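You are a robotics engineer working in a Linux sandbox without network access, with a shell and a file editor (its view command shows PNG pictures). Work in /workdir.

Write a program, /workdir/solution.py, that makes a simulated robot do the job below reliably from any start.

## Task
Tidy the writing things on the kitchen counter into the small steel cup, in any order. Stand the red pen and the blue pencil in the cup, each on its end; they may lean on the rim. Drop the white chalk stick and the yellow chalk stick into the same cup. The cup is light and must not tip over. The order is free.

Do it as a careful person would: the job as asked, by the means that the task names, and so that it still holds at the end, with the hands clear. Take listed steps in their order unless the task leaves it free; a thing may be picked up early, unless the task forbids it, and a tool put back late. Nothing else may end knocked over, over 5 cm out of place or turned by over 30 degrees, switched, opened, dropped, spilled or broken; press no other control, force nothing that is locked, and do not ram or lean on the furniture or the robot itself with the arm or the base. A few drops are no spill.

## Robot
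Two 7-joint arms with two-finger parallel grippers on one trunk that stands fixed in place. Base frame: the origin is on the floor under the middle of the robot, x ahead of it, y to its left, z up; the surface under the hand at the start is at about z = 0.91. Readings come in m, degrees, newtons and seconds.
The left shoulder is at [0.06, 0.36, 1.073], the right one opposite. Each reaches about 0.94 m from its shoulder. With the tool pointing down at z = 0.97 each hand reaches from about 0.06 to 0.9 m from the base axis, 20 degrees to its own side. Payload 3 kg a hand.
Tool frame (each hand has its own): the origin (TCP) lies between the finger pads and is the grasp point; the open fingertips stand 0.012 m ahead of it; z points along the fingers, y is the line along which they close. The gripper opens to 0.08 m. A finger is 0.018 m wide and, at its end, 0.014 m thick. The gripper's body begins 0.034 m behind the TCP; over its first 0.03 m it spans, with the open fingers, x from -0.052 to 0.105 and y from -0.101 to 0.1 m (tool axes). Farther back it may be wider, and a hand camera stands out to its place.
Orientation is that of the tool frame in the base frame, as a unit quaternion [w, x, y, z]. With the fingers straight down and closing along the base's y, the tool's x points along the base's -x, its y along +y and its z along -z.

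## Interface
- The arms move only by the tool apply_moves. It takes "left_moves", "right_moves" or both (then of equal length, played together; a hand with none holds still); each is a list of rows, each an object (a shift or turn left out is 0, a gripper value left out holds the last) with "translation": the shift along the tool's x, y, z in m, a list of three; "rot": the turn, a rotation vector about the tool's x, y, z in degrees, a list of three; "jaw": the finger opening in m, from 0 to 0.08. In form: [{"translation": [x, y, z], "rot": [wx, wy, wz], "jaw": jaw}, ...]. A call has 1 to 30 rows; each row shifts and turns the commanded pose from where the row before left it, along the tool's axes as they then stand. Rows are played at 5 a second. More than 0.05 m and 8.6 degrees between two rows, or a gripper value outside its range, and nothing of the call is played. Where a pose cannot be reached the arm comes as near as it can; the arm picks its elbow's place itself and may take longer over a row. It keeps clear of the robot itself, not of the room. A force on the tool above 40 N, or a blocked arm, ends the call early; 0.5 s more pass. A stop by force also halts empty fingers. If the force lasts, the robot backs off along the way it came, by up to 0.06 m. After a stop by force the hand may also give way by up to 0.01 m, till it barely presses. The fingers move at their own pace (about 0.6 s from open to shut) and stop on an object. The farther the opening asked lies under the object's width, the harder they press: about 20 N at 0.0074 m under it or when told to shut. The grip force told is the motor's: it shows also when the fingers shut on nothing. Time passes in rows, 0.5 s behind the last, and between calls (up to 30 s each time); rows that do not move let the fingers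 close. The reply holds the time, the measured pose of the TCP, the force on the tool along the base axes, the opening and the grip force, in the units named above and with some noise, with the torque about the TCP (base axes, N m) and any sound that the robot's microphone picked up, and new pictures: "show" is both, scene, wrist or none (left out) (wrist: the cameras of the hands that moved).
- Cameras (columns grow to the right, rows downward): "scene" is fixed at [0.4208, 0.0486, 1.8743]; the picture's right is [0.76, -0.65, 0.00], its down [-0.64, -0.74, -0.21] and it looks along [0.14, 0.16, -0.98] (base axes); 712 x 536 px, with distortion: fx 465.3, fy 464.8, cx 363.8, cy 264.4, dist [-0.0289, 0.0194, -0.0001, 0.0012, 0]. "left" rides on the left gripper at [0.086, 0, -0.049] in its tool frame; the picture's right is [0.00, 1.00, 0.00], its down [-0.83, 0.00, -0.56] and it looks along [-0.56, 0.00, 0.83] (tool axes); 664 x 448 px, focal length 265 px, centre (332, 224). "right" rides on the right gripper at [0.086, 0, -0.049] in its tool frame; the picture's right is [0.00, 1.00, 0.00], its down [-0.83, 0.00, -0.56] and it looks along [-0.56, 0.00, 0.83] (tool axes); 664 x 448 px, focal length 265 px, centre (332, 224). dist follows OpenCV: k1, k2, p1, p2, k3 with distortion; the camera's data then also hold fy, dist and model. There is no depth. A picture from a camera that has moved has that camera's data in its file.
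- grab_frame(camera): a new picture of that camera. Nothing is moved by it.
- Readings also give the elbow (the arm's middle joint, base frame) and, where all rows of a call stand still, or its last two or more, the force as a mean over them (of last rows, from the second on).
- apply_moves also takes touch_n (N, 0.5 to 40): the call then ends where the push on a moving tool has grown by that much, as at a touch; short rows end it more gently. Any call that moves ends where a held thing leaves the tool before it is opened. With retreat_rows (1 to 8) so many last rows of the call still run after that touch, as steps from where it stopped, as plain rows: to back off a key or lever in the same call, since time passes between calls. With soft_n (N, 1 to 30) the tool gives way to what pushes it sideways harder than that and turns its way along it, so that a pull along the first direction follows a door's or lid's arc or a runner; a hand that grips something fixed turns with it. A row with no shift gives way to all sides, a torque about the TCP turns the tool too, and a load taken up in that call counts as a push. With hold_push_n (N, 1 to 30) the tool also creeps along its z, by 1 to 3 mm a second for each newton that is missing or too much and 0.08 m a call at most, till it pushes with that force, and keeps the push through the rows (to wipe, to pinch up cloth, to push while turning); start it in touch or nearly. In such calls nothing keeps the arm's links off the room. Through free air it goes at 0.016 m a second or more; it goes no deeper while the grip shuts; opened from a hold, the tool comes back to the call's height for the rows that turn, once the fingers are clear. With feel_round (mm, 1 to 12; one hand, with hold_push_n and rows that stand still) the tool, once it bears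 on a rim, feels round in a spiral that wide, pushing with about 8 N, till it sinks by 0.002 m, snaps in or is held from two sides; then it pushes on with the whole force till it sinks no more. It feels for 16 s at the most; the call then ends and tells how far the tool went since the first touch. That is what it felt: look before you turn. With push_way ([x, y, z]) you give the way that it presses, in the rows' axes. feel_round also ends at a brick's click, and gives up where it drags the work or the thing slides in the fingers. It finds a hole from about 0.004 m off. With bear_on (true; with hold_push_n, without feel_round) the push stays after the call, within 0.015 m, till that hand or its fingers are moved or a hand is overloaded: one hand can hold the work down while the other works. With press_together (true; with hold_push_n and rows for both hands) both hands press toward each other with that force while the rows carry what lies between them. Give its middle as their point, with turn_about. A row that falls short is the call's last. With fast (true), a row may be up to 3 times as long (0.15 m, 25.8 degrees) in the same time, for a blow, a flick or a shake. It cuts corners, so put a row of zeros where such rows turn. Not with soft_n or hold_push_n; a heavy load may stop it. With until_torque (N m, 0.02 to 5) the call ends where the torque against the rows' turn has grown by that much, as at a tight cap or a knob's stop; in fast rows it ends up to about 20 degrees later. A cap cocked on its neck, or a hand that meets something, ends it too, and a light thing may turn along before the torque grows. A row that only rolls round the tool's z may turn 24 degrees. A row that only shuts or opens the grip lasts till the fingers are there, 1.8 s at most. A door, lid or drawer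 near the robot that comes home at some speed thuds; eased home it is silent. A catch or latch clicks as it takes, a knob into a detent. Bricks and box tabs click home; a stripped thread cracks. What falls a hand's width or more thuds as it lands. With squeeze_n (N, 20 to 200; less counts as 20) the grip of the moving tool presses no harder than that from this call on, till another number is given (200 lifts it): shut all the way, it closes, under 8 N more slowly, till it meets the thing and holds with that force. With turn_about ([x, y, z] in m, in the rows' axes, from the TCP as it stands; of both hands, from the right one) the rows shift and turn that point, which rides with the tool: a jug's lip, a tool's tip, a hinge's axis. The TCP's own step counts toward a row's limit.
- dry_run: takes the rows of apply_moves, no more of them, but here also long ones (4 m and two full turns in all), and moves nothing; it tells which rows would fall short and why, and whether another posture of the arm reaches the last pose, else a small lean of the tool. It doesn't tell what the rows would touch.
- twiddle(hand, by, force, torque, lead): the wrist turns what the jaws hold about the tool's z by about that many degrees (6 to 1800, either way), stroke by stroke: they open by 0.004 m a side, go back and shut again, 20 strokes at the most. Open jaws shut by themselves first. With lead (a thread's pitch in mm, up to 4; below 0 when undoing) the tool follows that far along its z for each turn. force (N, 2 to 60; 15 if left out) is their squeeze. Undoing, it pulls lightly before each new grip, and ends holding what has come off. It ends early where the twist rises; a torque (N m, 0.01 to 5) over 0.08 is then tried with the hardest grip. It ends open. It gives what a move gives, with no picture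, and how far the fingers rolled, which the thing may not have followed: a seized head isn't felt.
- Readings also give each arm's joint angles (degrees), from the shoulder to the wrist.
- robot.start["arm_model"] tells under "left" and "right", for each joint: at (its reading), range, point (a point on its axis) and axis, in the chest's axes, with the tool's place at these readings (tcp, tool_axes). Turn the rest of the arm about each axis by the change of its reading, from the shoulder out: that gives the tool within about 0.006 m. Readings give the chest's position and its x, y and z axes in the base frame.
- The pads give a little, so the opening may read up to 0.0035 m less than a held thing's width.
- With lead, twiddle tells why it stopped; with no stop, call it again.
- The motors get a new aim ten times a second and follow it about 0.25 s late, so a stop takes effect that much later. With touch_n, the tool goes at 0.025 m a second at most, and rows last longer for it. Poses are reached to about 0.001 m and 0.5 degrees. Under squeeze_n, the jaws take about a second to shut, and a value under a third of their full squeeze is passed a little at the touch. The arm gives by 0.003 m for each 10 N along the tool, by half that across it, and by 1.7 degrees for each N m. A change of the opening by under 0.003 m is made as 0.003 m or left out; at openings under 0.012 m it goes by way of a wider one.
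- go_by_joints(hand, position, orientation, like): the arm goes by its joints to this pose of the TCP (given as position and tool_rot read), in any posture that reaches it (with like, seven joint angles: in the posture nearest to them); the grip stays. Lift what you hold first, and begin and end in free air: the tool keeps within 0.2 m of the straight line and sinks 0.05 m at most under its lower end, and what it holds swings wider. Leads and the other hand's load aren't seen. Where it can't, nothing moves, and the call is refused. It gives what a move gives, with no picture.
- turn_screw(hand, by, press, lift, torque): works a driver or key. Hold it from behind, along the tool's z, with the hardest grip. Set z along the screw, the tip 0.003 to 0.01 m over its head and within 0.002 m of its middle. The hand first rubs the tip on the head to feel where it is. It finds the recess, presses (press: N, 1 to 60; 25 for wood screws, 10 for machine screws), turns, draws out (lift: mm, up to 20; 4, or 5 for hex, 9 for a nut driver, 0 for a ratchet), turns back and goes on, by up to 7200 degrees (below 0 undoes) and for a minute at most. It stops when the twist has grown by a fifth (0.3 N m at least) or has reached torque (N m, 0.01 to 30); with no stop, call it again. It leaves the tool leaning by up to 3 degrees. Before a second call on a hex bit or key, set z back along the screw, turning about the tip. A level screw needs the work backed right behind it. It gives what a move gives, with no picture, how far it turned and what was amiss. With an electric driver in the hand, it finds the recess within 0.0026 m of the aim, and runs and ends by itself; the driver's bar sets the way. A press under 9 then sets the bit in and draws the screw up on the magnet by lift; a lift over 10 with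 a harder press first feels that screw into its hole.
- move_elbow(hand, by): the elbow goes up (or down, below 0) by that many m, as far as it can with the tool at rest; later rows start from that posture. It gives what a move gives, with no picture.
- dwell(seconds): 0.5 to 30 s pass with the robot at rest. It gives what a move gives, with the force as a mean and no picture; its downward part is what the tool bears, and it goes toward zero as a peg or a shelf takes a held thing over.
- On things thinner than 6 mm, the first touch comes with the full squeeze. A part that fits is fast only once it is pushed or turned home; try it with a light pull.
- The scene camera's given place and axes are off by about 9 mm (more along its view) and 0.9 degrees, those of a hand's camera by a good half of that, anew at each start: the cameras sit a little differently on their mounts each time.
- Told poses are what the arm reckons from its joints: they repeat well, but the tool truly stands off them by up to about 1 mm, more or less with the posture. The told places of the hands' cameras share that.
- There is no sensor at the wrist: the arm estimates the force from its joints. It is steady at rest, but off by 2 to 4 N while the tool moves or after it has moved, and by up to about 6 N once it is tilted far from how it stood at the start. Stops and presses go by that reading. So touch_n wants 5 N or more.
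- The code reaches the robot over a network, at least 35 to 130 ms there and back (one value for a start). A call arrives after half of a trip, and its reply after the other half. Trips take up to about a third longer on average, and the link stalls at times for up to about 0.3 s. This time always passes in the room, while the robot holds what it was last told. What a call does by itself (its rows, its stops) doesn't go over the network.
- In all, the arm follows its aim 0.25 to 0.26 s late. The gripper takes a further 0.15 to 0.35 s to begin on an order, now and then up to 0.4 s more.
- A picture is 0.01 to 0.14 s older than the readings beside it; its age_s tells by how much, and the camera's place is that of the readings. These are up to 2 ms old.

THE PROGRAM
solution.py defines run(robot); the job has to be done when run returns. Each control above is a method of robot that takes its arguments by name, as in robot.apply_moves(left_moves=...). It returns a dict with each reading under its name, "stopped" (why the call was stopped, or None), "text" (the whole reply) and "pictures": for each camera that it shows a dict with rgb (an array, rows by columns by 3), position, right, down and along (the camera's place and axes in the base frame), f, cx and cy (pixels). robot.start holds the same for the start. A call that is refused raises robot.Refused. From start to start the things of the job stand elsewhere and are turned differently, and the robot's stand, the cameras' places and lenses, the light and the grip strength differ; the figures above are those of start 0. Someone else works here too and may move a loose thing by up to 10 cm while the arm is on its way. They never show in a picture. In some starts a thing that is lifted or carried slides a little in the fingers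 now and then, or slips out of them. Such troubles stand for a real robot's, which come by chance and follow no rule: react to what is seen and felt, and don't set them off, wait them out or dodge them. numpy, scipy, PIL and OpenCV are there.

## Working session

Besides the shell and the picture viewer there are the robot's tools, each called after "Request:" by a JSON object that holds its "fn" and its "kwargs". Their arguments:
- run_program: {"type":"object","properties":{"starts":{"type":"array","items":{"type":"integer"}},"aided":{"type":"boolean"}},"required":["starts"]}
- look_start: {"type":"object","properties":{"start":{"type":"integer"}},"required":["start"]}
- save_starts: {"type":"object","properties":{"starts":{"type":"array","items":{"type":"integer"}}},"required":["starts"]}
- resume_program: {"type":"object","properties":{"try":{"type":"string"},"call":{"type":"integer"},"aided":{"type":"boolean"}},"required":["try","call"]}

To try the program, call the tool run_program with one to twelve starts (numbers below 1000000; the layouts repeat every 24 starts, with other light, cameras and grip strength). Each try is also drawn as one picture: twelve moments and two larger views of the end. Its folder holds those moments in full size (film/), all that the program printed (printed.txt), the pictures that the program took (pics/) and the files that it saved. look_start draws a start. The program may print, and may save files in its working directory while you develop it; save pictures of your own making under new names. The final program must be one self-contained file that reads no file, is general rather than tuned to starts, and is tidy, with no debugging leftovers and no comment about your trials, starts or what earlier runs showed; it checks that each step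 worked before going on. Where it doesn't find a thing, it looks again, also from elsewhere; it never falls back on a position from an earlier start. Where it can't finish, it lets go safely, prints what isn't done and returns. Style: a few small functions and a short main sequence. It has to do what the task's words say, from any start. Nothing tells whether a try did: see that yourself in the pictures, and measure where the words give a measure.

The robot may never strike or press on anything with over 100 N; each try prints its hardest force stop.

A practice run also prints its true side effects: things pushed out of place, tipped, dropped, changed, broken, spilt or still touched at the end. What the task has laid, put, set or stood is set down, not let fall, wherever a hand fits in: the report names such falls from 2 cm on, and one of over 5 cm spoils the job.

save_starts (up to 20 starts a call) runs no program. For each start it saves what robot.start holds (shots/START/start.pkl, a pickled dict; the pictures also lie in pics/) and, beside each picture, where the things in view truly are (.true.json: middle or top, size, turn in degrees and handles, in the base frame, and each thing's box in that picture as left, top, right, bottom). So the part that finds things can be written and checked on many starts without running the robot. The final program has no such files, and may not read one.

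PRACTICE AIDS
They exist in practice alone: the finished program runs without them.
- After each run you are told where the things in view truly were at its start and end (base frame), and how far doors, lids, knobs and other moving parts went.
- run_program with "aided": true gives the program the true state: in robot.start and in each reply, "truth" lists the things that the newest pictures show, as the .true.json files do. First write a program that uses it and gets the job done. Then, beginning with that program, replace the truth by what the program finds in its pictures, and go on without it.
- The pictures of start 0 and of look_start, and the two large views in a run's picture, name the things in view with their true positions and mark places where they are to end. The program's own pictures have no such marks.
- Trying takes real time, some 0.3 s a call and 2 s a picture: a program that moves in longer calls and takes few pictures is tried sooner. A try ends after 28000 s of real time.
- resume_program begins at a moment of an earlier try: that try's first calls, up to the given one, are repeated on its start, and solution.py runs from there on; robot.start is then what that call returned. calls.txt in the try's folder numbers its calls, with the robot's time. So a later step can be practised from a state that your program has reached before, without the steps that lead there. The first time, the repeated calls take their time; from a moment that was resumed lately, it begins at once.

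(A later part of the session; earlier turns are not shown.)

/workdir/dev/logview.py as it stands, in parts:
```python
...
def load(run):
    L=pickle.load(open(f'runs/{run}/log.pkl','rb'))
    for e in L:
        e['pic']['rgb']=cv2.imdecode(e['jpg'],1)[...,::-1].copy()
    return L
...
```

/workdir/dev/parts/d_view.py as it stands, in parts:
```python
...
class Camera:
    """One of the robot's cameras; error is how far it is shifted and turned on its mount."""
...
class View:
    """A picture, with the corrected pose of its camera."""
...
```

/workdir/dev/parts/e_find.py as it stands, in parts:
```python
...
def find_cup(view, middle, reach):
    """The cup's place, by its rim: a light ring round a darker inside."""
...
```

```bash
cd /workdir; cat > dev/cups2.py <<'E'
import sys,glob,json,cv2,numpy as np
sys.path.insert(0,'/workdir'); import solution as S
ims=[]
for run in sorted(glob.glob(f'runs/{sys.argv[1]}_start*')):
    f=sorted(glob.glob(run+'/pics/*_scene.png'))[-1]; p=json.load(open(f[:-3]+'json'))
    im=cv2.imread(f); p={k:(np.array(v) if isinstance(v,list) else v) for k,v in p.items()}; p['rgb']=im[...,::-1]
    v=S.View(p,S.Camera(None,'scene')); m=S.find_cup(v,S.MIDDLE,S.REACH)
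    x,y,z=(m.place+S.UP*0.97-v.position)@v.axes; u,w=p['cx']+p['f']*x/z,p['cy']+p['f']*y/z
    c=cv2.resize(cv2.getRectSubPix(im,(140,140),(float(u),float(w))),None,fx=3,fy=3,interpolation=cv2.INTER_CUBIC)
    cv2.putText(c,run[-3:],(5,25),0,0.8,(0,255,0),2); ims.append(c)
cv2.imwrite('dev/v/a.png',np.vstack([np.hstack(ims[i:i+4]) for i in range(0,len(ims),4)]))
E
python3 -B dev/cups2.py 015
```

```text
(no output)
```

View /workdir/dev/v/a.png

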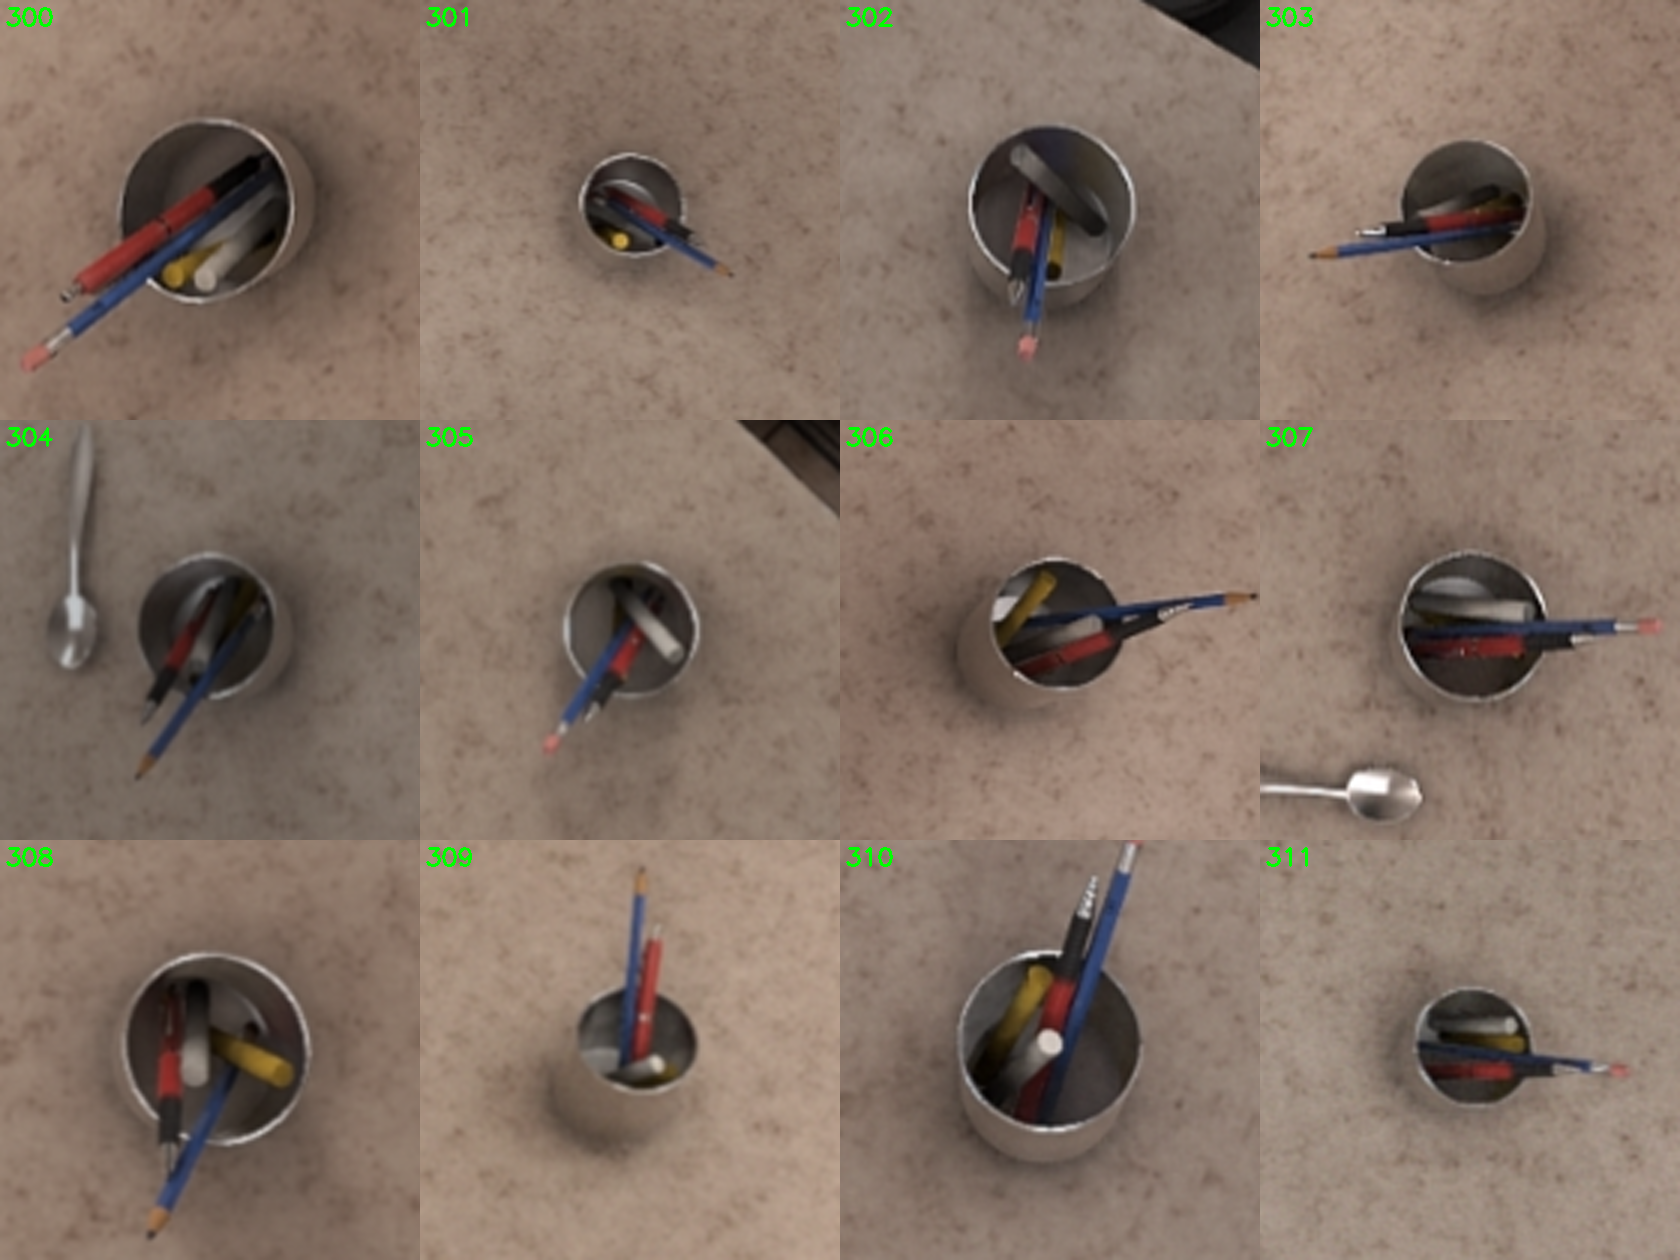

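Request:
{"fn": "run_program", "kwargs": {"starts": [312,313,314,315,316,317,318,319,320,321,322,323], "aided": false}}

```text
start 312: the program ran to its end; ended at 247 s after 112 calls; force stops 0; side effects: none; picture: runs/016_start312/film.png
truly, at the start (base frame, m): pen middle [0.614, 0.317, 0.915], turned 5.0 degrees; grinder cup top [0.761, 0.159, 0.914], turned -144.0 degrees; pencil middle [0.544, 0.148, 0.914], turned 167.0 degrees; chalk stick middle [0.616, 0.461, 0.915], turned -157.0 degrees; grounds cup middle [0.761, 0.159, 0.948], turned -144.0 degrees; chalk stick middle [0.485, 0.078, 0.915], turned -40.0 degrees; teaspoon middle [0.7, -0.131, 0.914], turned -90.0 degrees
truly, at the end (base frame, m): pen middle [0.776, 0.155, 0.969], turned -20.0 degrees; grinder cup top [0.761, 0.159, 0.914], turned -144.0 degrees; pencil middle [0.784, 0.142, 0.981], turned -19.0 degrees; chalk stick middle [0.763, 0.172, 0.948], turned -115.0 degrees; grounds cup middle [0.761, 0.159, 0.948], turned -144.0 degrees; chalk stick middle [0.774, 0.167, 0.948], turned -115.0 degrees
truly, parts that move: kitchen towel drawer slides from 0 (shut) to 413 (open) mm: -0 at the start, -0 to -0 on the way, -0 at the end; silverware drawer slides from 0 (shut) to 413 (open) mm: 0 at the start, 0 to 0 on the way, 0 at the end
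Looking again: the left arm stopped short: stopped in row 5 (left hand): the force on the tool changed by as much as was asked; the commanded pose now lies on the row's line, as far along as the tool got.
The pen, the pencil and both chalk sticks are in the cup.

start 313: the program ran to its end; ended at 309 s after 132 calls; force stops 0; side effects: none; picture: runs/016_start313/film.png
truly, at the start (base frame, m): pen middle [0.495, -0.205, 0.915], turned 26.0 degrees; grinder cup top [0.5, -0.027, 0.914], turned -77.0 degrees; pencil middle [0.619, -0.379, 0.914], turned 164.0 degrees; chalk stick middle [0.626, -0.108, 0.915], turned -131.0 degrees; grounds cup middle [0.5, -0.027, 0.948], turned -77.0 degrees; chalk stick middle [0.429, -0.315, 0.915], turned 84.0 degrees; teaspoon middle [0.65, -0.451, 0.914], turned -90.0 degrees
truly, at the end (base frame, m): pen middle [0.512, -0.031, 0.97], turned -173.0 degrees; grinder cup top [0.497, -0.025, 0.914], turned -74.0 degrees; pencil middle [0.522, -0.021, 0.979], turned -177.0 degrees; chalk stick middle [0.51, -0.012, 0.951], turned -104.0 degrees; grounds cup middle [0.497, -0.025, 0.948], turned -74.0 degrees; chalk stick middle [0.481, -0.008, 0.952], turned -169.0 degrees
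truly, parts that move: kitchen towel drawer slides from 0 (shut) to 413 (open) mm: -0 at the start, -0 to -0 on the way, -0 at the end; silverware drawer slides from 0 (shut) to 413 (open) mm: 0 at the start, 0 to 0 on the way, 0 at the end
Looking again: the stick slipped out of the left hand.
Looking again: the stick slipped out of the left hand.
The pen, the pencil and both chalk sticks are in the cup.

start 314: the program ran to its end; ended at 213 s after 103 calls; force stops 0; side effects: none; picture: runs/016_start314/film.png
truly, at the start (base frame, m): pen middle [0.817, 0.393, 0.915], turned -45.0 degrees; grinder cup top [0.621, 0.233, 0.914], turned 144.0 degrees; pencil middle [0.525, -0.031, 0.914], turned 53.0 degrees; chalk stick middle [0.614, 0.5, 0.915], turned -110.0 degrees; grounds cup middle [0.621, 0.233, 0.948], turned 144.0 degrees; chalk stick middle [0.803, 0.13, 0.915], turned -167.0 degrees
truly, at the end (base frame, m): pen middle [0.637, 0.232, 0.968], turned -155.0 degrees; grinder cup top [0.621, 0.233, 0.914], turned 144.0 degrees; pencil middle [0.644, 0.247, 0.981], turned 28.0 degrees; chalk stick middle [0.604, 0.227, 0.947], turned -117.0 degrees; grounds cup middle [0.621, 0.233, 0.948], turned 144.0 degrees; chalk stick middle [0.615, 0.24, 0.951], turned -133.0 degrees
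truly, parts that move: kitchen towel drawer slides from 0 (shut) to 413 (open) mm: -0 at the start, -0 to -0 on the way, -0 at the end; silverware drawer slides from 0 (shut) to 413 (open) mm: 0 at the start, 0 to 0 on the way, 0 at the end
The pen, the pencil and both chalk sticks are in the cup.

start 315: the program ran to its end; ended at 317 s after 142 calls; force stops 0; side effects: none; picture: runs/016_start315/film.png
truly, at the start (base frame, m): pen middle [0.868, 0.343, 0.915], turned 54.0 degrees; grinder cup top [0.732, 0.15, 0.914], turned -136.0 degrees; pencil middle [0.657, -0.304, 0.914], turned -82.0 degrees; chalk stick middle [0.576, 0.22, 0.915], turned 148.0 degrees; grounds cup middle [0.732, 0.15, 0.948], turned -136.0 degrees; chalk stick middle [0.527, -0.106, 0.915], turned 165.0 degrees
truly, at the end (base frame, m): pen middle [0.749, 0.148, 0.968], turned -156.0 degrees; grinder cup top [0.733, 0.15, 0.914], turned -136.0 degrees; pencil middle [0.756, 0.162, 0.981], turned 24.0 degrees; chalk stick middle [0.726, 0.163, 0.949], turned 35.0 degrees; grounds cup middle [0.733, 0.15, 0.948], turned -136.0 degrees; chalk stick middle [0.738, 0.166, 0.949], turned 107.0 degrees
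truly, parts that move: kitchen towel drawer slides from 0 (shut) to 413 (open) mm: -0 at the start, -0 to -0 on the way, -0 at the end; silverware drawer slides from 0 (shut) to 413 (open) mm: 0 at the start, 0 to 0 on the way, 0 at the end
Looking again: the stick slipped out of the right hand.
Looking again: the stick slipped out of the right hand.
Looking again: the stick slipped out of the left hand.
The pen, the pencil and both chalk sticks are in the cup.

start 316: the program ran to its end; ended at 242 s after 105 calls; force stops 0; side effects: none; picture: runs/016_start316/film.png
truly, at the start (base frame, m): pen middle [0.665, 0.2, 0.915], turned 64.0 degrees; grinder cup top [0.847, 0.008, 0.914], turned -127.0 degrees; pencil middle [0.64, -0.233, 0.914], turned -129.0 degrees; chalk stick middle [0.627, -0.076, 0.915], turned 108.0 degrees; grounds cup middle [0.847, 0.008, 0.948], turned -127.0 degrees; chalk stick middle [0.79, -0.194, 0.915], turned -45.0 degrees
truly, at the end (base frame, m): pen middle [0.863, 0.0, 0.971], turned 12.0 degrees; grinder cup top [0.847, 0.008, 0.914], turned -127.0 degrees; pencil middle [0.872, 0.011, 0.98], turned -172.0 degrees; chalk stick middle [0.84, 0.023, 0.947], turned 105.0 degrees; grounds cup middle [0.847, 0.008, 0.948], turned -127.0 degrees; chalk stick middle [0.855, 0.022, 0.949], turned 101.0 degrees
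truly, parts that move: kitchen towel drawer slides from 0 (shut) to 413 (open) mm: -0 at the start, -0 to -0 on the way, -0 at the end; silverware drawer slides from 0 (shut) to 413 (open) mm: 0 at the start, 0 to 0 on the way, 0 at the end
The pen, the pencil and both chalk sticks are in the cup.

start 317: the program ran to its end; ended at 271 s after 121 calls; force stops 0; side effects: none; picture: runs/016_start317/film.png
truly, at the start (base frame, m): pen middle [0.785, -0.035, 0.915], turned -3.0 degrees; grinder cup top [0.698, 0.132, 0.914], turned -24.0 degrees; pencil middle [0.556, -0.456, 0.914], turned -113.0 degrees; chalk stick middle [0.495, -0.176, 0.915], turned 104.0 degrees; grounds cup middle [0.698, 0.132, 0.948], turned -24.0 degrees; chalk stick middle [0.62, -0.064, 0.915], turned 106.0 degrees; teaspoon middle [0.7, -0.381, 0.914], turned -90.0 degrees
truly, at the end (base frame, m): pen middle [0.709, 0.146, 0.97], turned -164.0 degrees; grinder cup top [0.698, 0.132, 0.914], turned -24.0 degrees; pencil middle [0.723, 0.138, 0.979], turned -168.0 degrees; chalk stick middle [0.709, 0.116, 0.949], turned 151.0 degrees; grounds cup middle [0.698, 0.132, 0.948], turned -24.0 degrees; chalk stick middle [0.704, 0.129, 0.945], turned -83.0 degrees
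truly, parts that move: kitchen towel drawer slides from 0 (shut) to 413 (open) mm: -0 at the start, -0 to -0 on the way, -0 at the end; silverware drawer slides from 0 (shut) to 413 (open) mm: 0 at the start, 0 to 0 on the way, 0 at the end
Looking again: the stick slipped out of the left hand.
The pen, the pencil and both chalk sticks are in the cup.

start 318: the program ran to its end; ended at 312 s after 139 calls; force stops 0; side effects: none; picture: runs/016_start318/film.png
truly, at the start (base frame, m): pen middle [0.625, 0.379, 0.915], turned -65.0 degrees; grinder cup top [0.742, -0.022, 0.914], turned -174.0 degrees; pencil middle [0.568, 0.058, 0.914], turned 3.0 degrees; chalk stick middle [0.51, 0.155, 0.915], turned 57.0 degrees; grounds cup middle [0.742, -0.022, 0.948], turned -174.0 degrees; chalk stick middle [0.78, 0.121, 0.915], turned -154.0 degrees; teaspoon middle [0.65, -0.12, 0.914], turned -90.0 degrees
truly, at the end (base frame, m): pen middle [0.758, -0.031, 0.971], turned 12.0 degrees; grinder cup top [0.742, -0.022, 0.914], turned -174.0 degrees; pencil middle [0.769, -0.02, 0.98], turned 9.0 degrees; chalk stick middle [0.753, -0.004, 0.949], turned 74.0 degrees; grounds cup middle [0.742, -0.022, 0.948], turned -174.0 degrees; chalk stick middle [0.734, -0.017, 0.949], turned 43.0 degrees
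truly, parts that move: kitchen towel drawer slides from 0 (shut) to 413 (open) mm: -0 at the start, -0 to -0 on the way, -0 at the end
Looking again: the stick slipped out of the left hand.
Looking again: the blue pencil is not where it was.
Looking again: the stick slipped out of the right hand.
The pen, the pencil and both chalk sticks are in the cup.

start 319: the program ran to its end; ended at 222 s after 101 calls; force stops 0; side effects: none; picture: runs/016_start319/film.png
truly, at the start (base frame, m): pen middle [0.725, 0.297, 0.915], turned -157.0 degrees; grinder cup top [0.555, 0.327, 0.914], turned 88.0 degrees; pencil middle [0.737, 0.0, 0.914], turned 174.0 degrees; chalk stick middle [0.615, 0.428, 0.915], turned 16.0 degrees; grounds cup middle [0.555, 0.327, 0.948], turned 88.0 degrees; chalk stick middle [0.58, 0.176, 0.915], turned 124.0 degrees; teaspoon middle [0.7, -0.113, 0.914], turned -90.0 degrees
truly, at the end (base frame, m): pen middle [0.572, 0.324, 0.97], turned -149.0 degrees; grinder cup top [0.555, 0.327, 0.914], turned 88.0 degrees; pencil middle [0.581, 0.337, 0.982], turned 30.0 degrees; chalk stick middle [0.544, 0.316, 0.946], turned -116.0 degrees; grounds cup middle [0.555, 0.327, 0.948], turned 88.0 degrees; chalk stick middle [0.547, 0.327, 0.947], turned -123.0 degrees
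truly, parts that move: kitchen towel drawer slides from 0 (shut) to 413 (open) mm: -0 at the start, -0 to -0 on the way, -0 at the end; silverware drawer slides from 0 (shut) to 413 (open) mm: 0 at the start, 0 to 0 on the way, 0 at the end
The pen, the pencil and both chalk sticks are in the cup.

start 320: the program ran to its end; ended at 361 s after 151 calls; force stops 0; side effects: none; picture: runs/016_start320/film.png
truly, at the start (base frame, m): pen middle [0.624, 0.216, 0.915], turned 24.0 degrees; grinder cup top [0.82, 0.051, 0.914], turned -81.0 degrees; pencil middle [0.793, -0.212, 0.914], turned 42.0 degrees; chalk stick middle [0.63, -0.063, 0.915], turned 18.0 degrees; grounds cup middle [0.82, 0.051, 0.948], turned -81.0 degrees; chalk stick middle [0.626, -0.169, 0.915], turned 33.0 degrees; teaspoon middle [0.623, -0.3, 0.914], turned -90.0 degrees
truly, at the end (base frame, m): pen middle [0.837, 0.052, 0.968], turned -152.0 degrees; grinder cup top [0.821, 0.051, 0.914], turned -81.0 degrees; pencil middle [0.841, 0.064, 0.979], turned -151.0 degrees; chalk stick middle [0.815, 0.072, 0.949], turned -101.0 degrees; grounds cup middle [0.821, 0.051, 0.948], turned -81.0 degrees; chalk stick middle [0.821, 0.059, 0.946], turned 127.0 degrees
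truly, parts that move: kitchen towel drawer slides from 0 (shut) to 413 (open) mm: -0 at the start, -0 to -0 on the way, -0 at the end; silverware drawer slides from 0 (shut) to 413 (open) mm: 0 at the start, 0 to 0 on the way, 0 at the end
Looking again: the red pen is not where it was.
Looking again: the stick slipped out of the left hand.
Looking again: the stick slipped out of the right hand.
The pen, the pencil and both chalk sticks are in the cup.

start 321: the program ran to its end; ended at 237 s after 104 calls; force stops 0; side effects: none; picture: runs/016_start321/film.png
truly, at the start (base frame, m): pen middle [0.535, 0.267, 0.915], turned 27.0 degrees; grinder cup top [0.793, 0.099, 0.914], turned 174.0 degrees; pencil middle [0.61, -0.118, 0.914], turned -15.0 degrees; chalk stick middle [0.526, 0.014, 0.915], turned -143.0 degrees; grounds cup middle [0.793, 0.099, 0.948], turned 174.0 degrees; chalk stick middle [0.803, -0.082, 0.915], turned 174.0 degrees; teaspoon middle [0.731, -0.25, 0.914], turned -90.0 degrees
truly, at the end (base frame, m): pen middle [0.81, 0.097, 0.971], turned 30.0 degrees; grinder cup top [0.793, 0.099, 0.914], turned 174.0 degrees; pencil middle [0.817, 0.111, 0.981], turned 24.0 degrees; chalk stick middle [0.783, 0.113, 0.947], turned 101.0 degrees; grounds cup middle [0.793, 0.099, 0.948], turned 174.0 degrees; chalk stick middle [0.797, 0.114, 0.95], turned -60.0 degrees
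truly, parts that move: kitchen towel drawer slides from 0 (shut) to 413 (open) mm: -0 at the start, -0 to -0 on the way, -0 at the end
The pen, the pencil and both chalk sticks are in the cup.

start 322: the program ran to its end; ended at 260 s after 113 calls; force stops 0; side effects: none; picture: runs/016_start322/film.png
truly, at the start (base frame, m): pen middle [0.677, 0.179, 0.915], turned -39.0 degrees; grinder cup top [0.623, 0.022, 0.914], turned 158.0 degrees; pencil middle [0.477, -0.262, 0.914], turned -108.0 degrees; chalk stick middle [0.519, -0.079, 0.915], turned 142.0 degrees; grounds cup middle [0.623, 0.022, 0.948], turned 158.0 degrees; chalk stick middle [0.657, -0.324, 0.915], turned 135.0 degrees; teaspoon middle [0.7, -0.471, 0.914], turned -90.0 degrees
truly, at the end (base frame, m): pen middle [0.638, 0.022, 0.969], turned -14.0 degrees; grinder cup top [0.624, 0.022, 0.914], turned 158.0 degrees; pencil middle [0.648, 0.012, 0.98], turned 166.0 degrees; chalk stick middle [0.629, 0.004, 0.951], turned -95.0 degrees; grounds cup middle [0.624, 0.022, 0.948], turned 158.0 degrees; chalk stick middle [0.605, 0.021, 0.948], turned 153.0 degrees
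truly, parts that move: kitchen towel drawer slides from 0 (shut) to 413 (open) mm: -0 at the start, -0 to -0 on the way, -0 at the end; silverware drawer slides from 0 (shut) to 413 (open) mm: 0 at the start, 0 to 0 on the way, 0 at the end
Looking again: the yellow chalk is not where it was.
The pen, the pencil and both chalk sticks are in the cup.

start 323: the program ran to its end; ended at 245 s after 112 calls; force stops 0; side effects: none; picture: runs/016_start323/film.png
truly, at the start (base frame, m): pen middle [0.55, 0.181, 0.915], turned -156.0 degrees; grinder cup top [0.766, -0.163, 0.914], turned 58.0 degrees; pencil middle [0.499, -0.209, 0.914], turned 150.0 degrees; chalk stick middle [0.668, 0.108, 0.915], turned -54.0 degrees; grounds cup middle [0.766, -0.163, 0.948], turned 58.0 degrees; chalk stick middle [0.528, -0.476, 0.915], turned -74.0 degrees
truly, at the end (base frame, m): pen middle [0.777, -0.151, 0.97], turned -174.0 degrees; grinder cup top [0.766, -0.163, 0.914], turned 58.0 degrees; pencil middle [0.791, -0.161, 0.98], turned -167.0 degrees; chalk stick middle [0.766, -0.176, 0.949], turned -132.0 degrees; grounds cup middle [0.766, -0.163, 0.948], turned 58.0 degrees; chalk stick middle [0.778, -0.175, 0.949], turned -63.0 degrees
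truly, parts that move: kitchen towel drawer slides from 0 (shut) to 413 (open) mm: -0 at the start, -0 to -0 on the way, -0 at the end; silverware drawer slides from 0 (shut) to 413 (open) mm: 0 at the start, 0 to 0 on the way, 0 at the end
Looking again: the blue pencil is not where it was.
The pen, the pencil and both chalk sticks are in the cup.
```

```bash
cd /workdir; python3 -B dev/cups2.py 016; cp dev/v/a.png dev/v/b.png; ls runs/016_start312/pics/*.png | xargs -n1 basename | xargs; python3 -B - <<'E'
import sys,glob,json,cv2,numpy as np
sys.path.insert(0,'/workdir'); import solution as S
for f in sorted(glob.glob('runs/016_start313/pics/*_scene.png')):
    p=json.load(open(f[:-3]+'json')); p={k:(np.array(v) if isinstance(v,list) else v) for k,v in p.items()}; p['rgb']=cv2.imread(f)[...,::-1]
    m=S.find_cup(S.View(p,S.Camera(None,'scene')),np.array([.5,-.03,0]),0.04); print(f[-13:],round(m.score,2),(1000*m.place).round(1))
fs=[f for f in sorted(glob.glob('runs/016_start312/pics/*.png'))][10:22]
ims=[]
for f in fs:
    im=cv2.resize(cv2.imread(f),(480,340)); cv2.putText(im,f.split('/')[-1],(5,20),0,0.6,(0,255,0),2); ims.append(im)
cv2.imwrite('dev/v/a.png',np.vstack([np.hstack(ims[i:i+4]) for i in range(0,12,4)]))
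E
```

```text
000_left.png 000_right.png 000_scene.png 005_scene.png 009_left.png 011_left.png 014_left.png 019_right.png 022_right.png 024_right.png 027_scene.png 032_left.png 033_scene.png 041_scene.png 047_right.png 048_scene.png 051_right.png 058_right.png 059_scene.png 063_scene.png 069_scene.png 073_left.png 074_scene.png 077_left.png 082_left.png 083_scene.png 086_scene.png 092_scene.png 096_left.png 097_scene.png 100_left.png 105_left.png 106_scene.png 109_scene.png 113_scene.png 117_left.png 118_scene.png 121_left.png 125_left.png 126_scene.png 129_scene.png 134_scene.png
000_scene.png 0.65 [503.8 -31.5   0. ]
007_scene.png 0.78 [504.  -31.2   0. ]
030_scene.png 0.73 [504.  -31.2   0. ]
036_scene.png 0.76 [503.9 -31.4   0. ]
046_scene.png 0.1 [539.1 -23.4   0. ]
050_scene.png 0.15 [533.3 -40.4   0. ]
056_scene.png 0.79 [503.9 -31.1   0. ]
063_scene.png 0.71 [504.  -31.2   0. ]
074_scene.png 0.79 [503.9 -31.1   0. ]
080_scene.png 0.76 [504.  -31.2   0. ]
090_scene.png 0.79 [503.9 -31.1   0. ]
096_scene.png 0.73 [503.9 -31.    0. ]
105_scene.png 0.19 [541.7 -37.9   0. ]
108_scene.png 0.2 [519.3 -33.5   0. ]
114_scene.png 0.72 [503.8 -31.4   0. ]
120_scene.png 0.72 [503.9 -31.4   0. ]
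129_scene.png 0.67 [504.1 -31.7   0. ]
132_scene.png 0.57 [503.8 -32.3   0. ]
138_scene.png 0.72 [503.9 -31.4   0. ]
143_scene.png 0.66 [503.7 -31.4   0. ]
151_scene.png 0.37 [506.2 -31.4   0. ]
154_scene.png 0.19 [528.  -23.8   0. ]
159_scene.png 0.67 [500.6 -28.4   0. ]
```

View /workdir/dev/v/b.png

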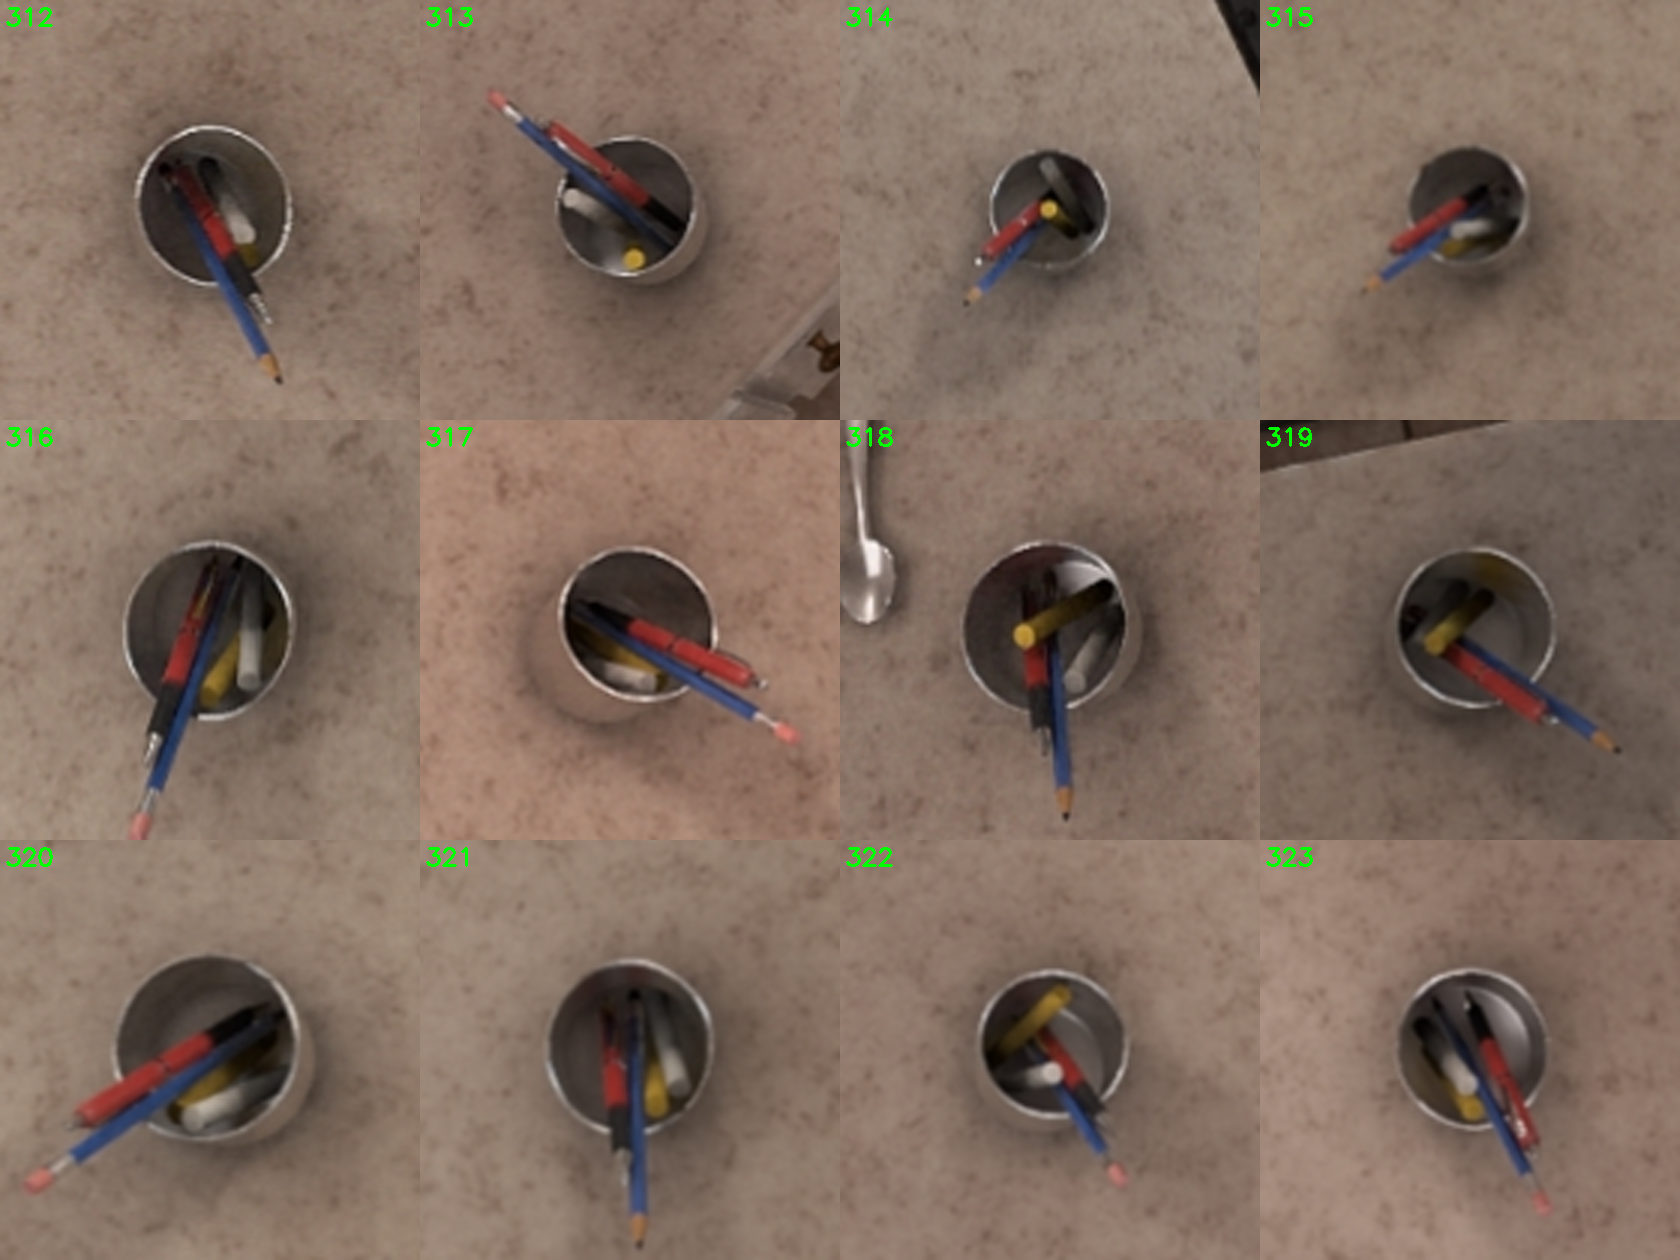

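View /workdir/dev/v/a.png

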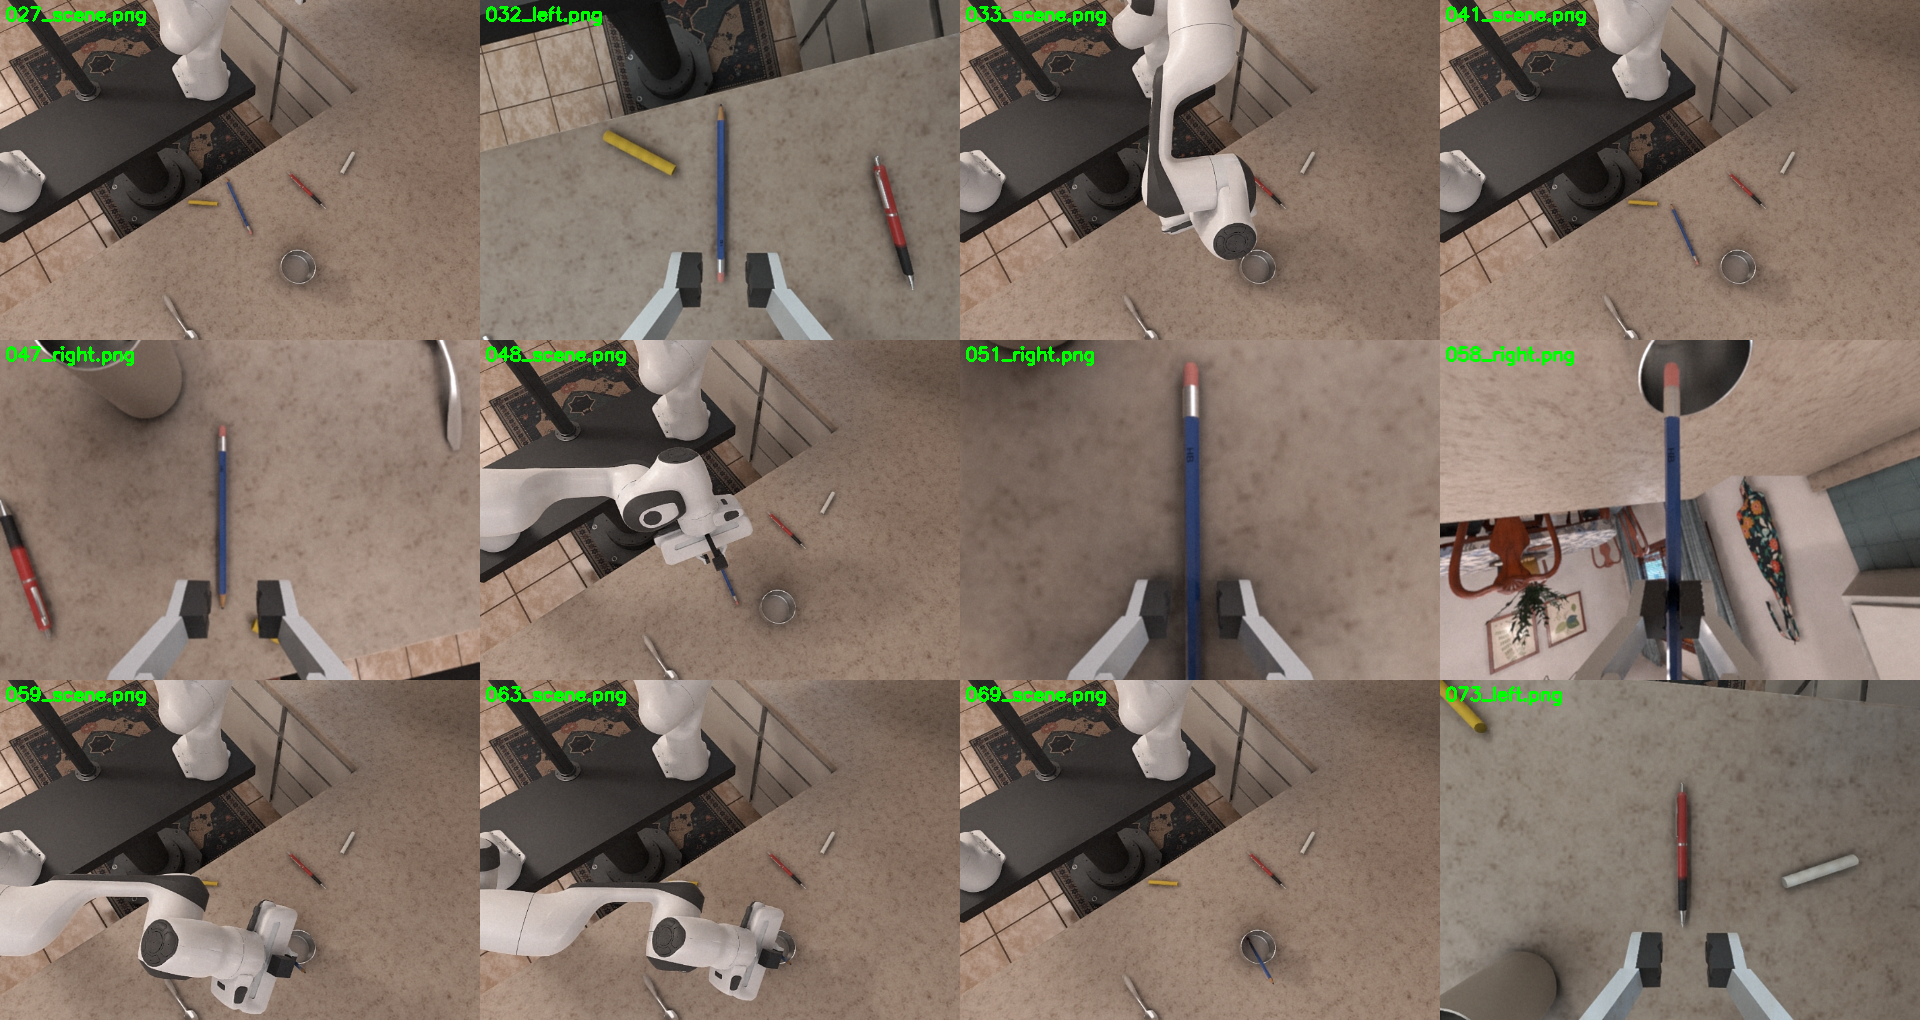

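```bash
cd /workdir; cmp solution.py runs/016_start323/solution.py && cmp solution.py runs/015_start300/solution.py && echo same; grep -nE "open\(|pickle|truth|note\(|#dev|TAG|EXTRA" solution.py; grep -c "slipped" runs/01[56]_*/printed.txt | grep -v ":0" | xargs; grep -l "not where" runs/01[56]_*/printed.txt | wc -l
```

```text
same
runs/015_start302/printed.txt:1 runs/015_start307/printed.txt:1 runs/015_start308/printed.txt:2 runs/015_start311/printed.txt:1 runs/016_start313/printed.txt:2 runs/016_start315/printed.txt:3 runs/016_start317/printed.txt:1 runs/016_start318/printed.txt:2 runs/016_start320/printed.txt:2
7
```

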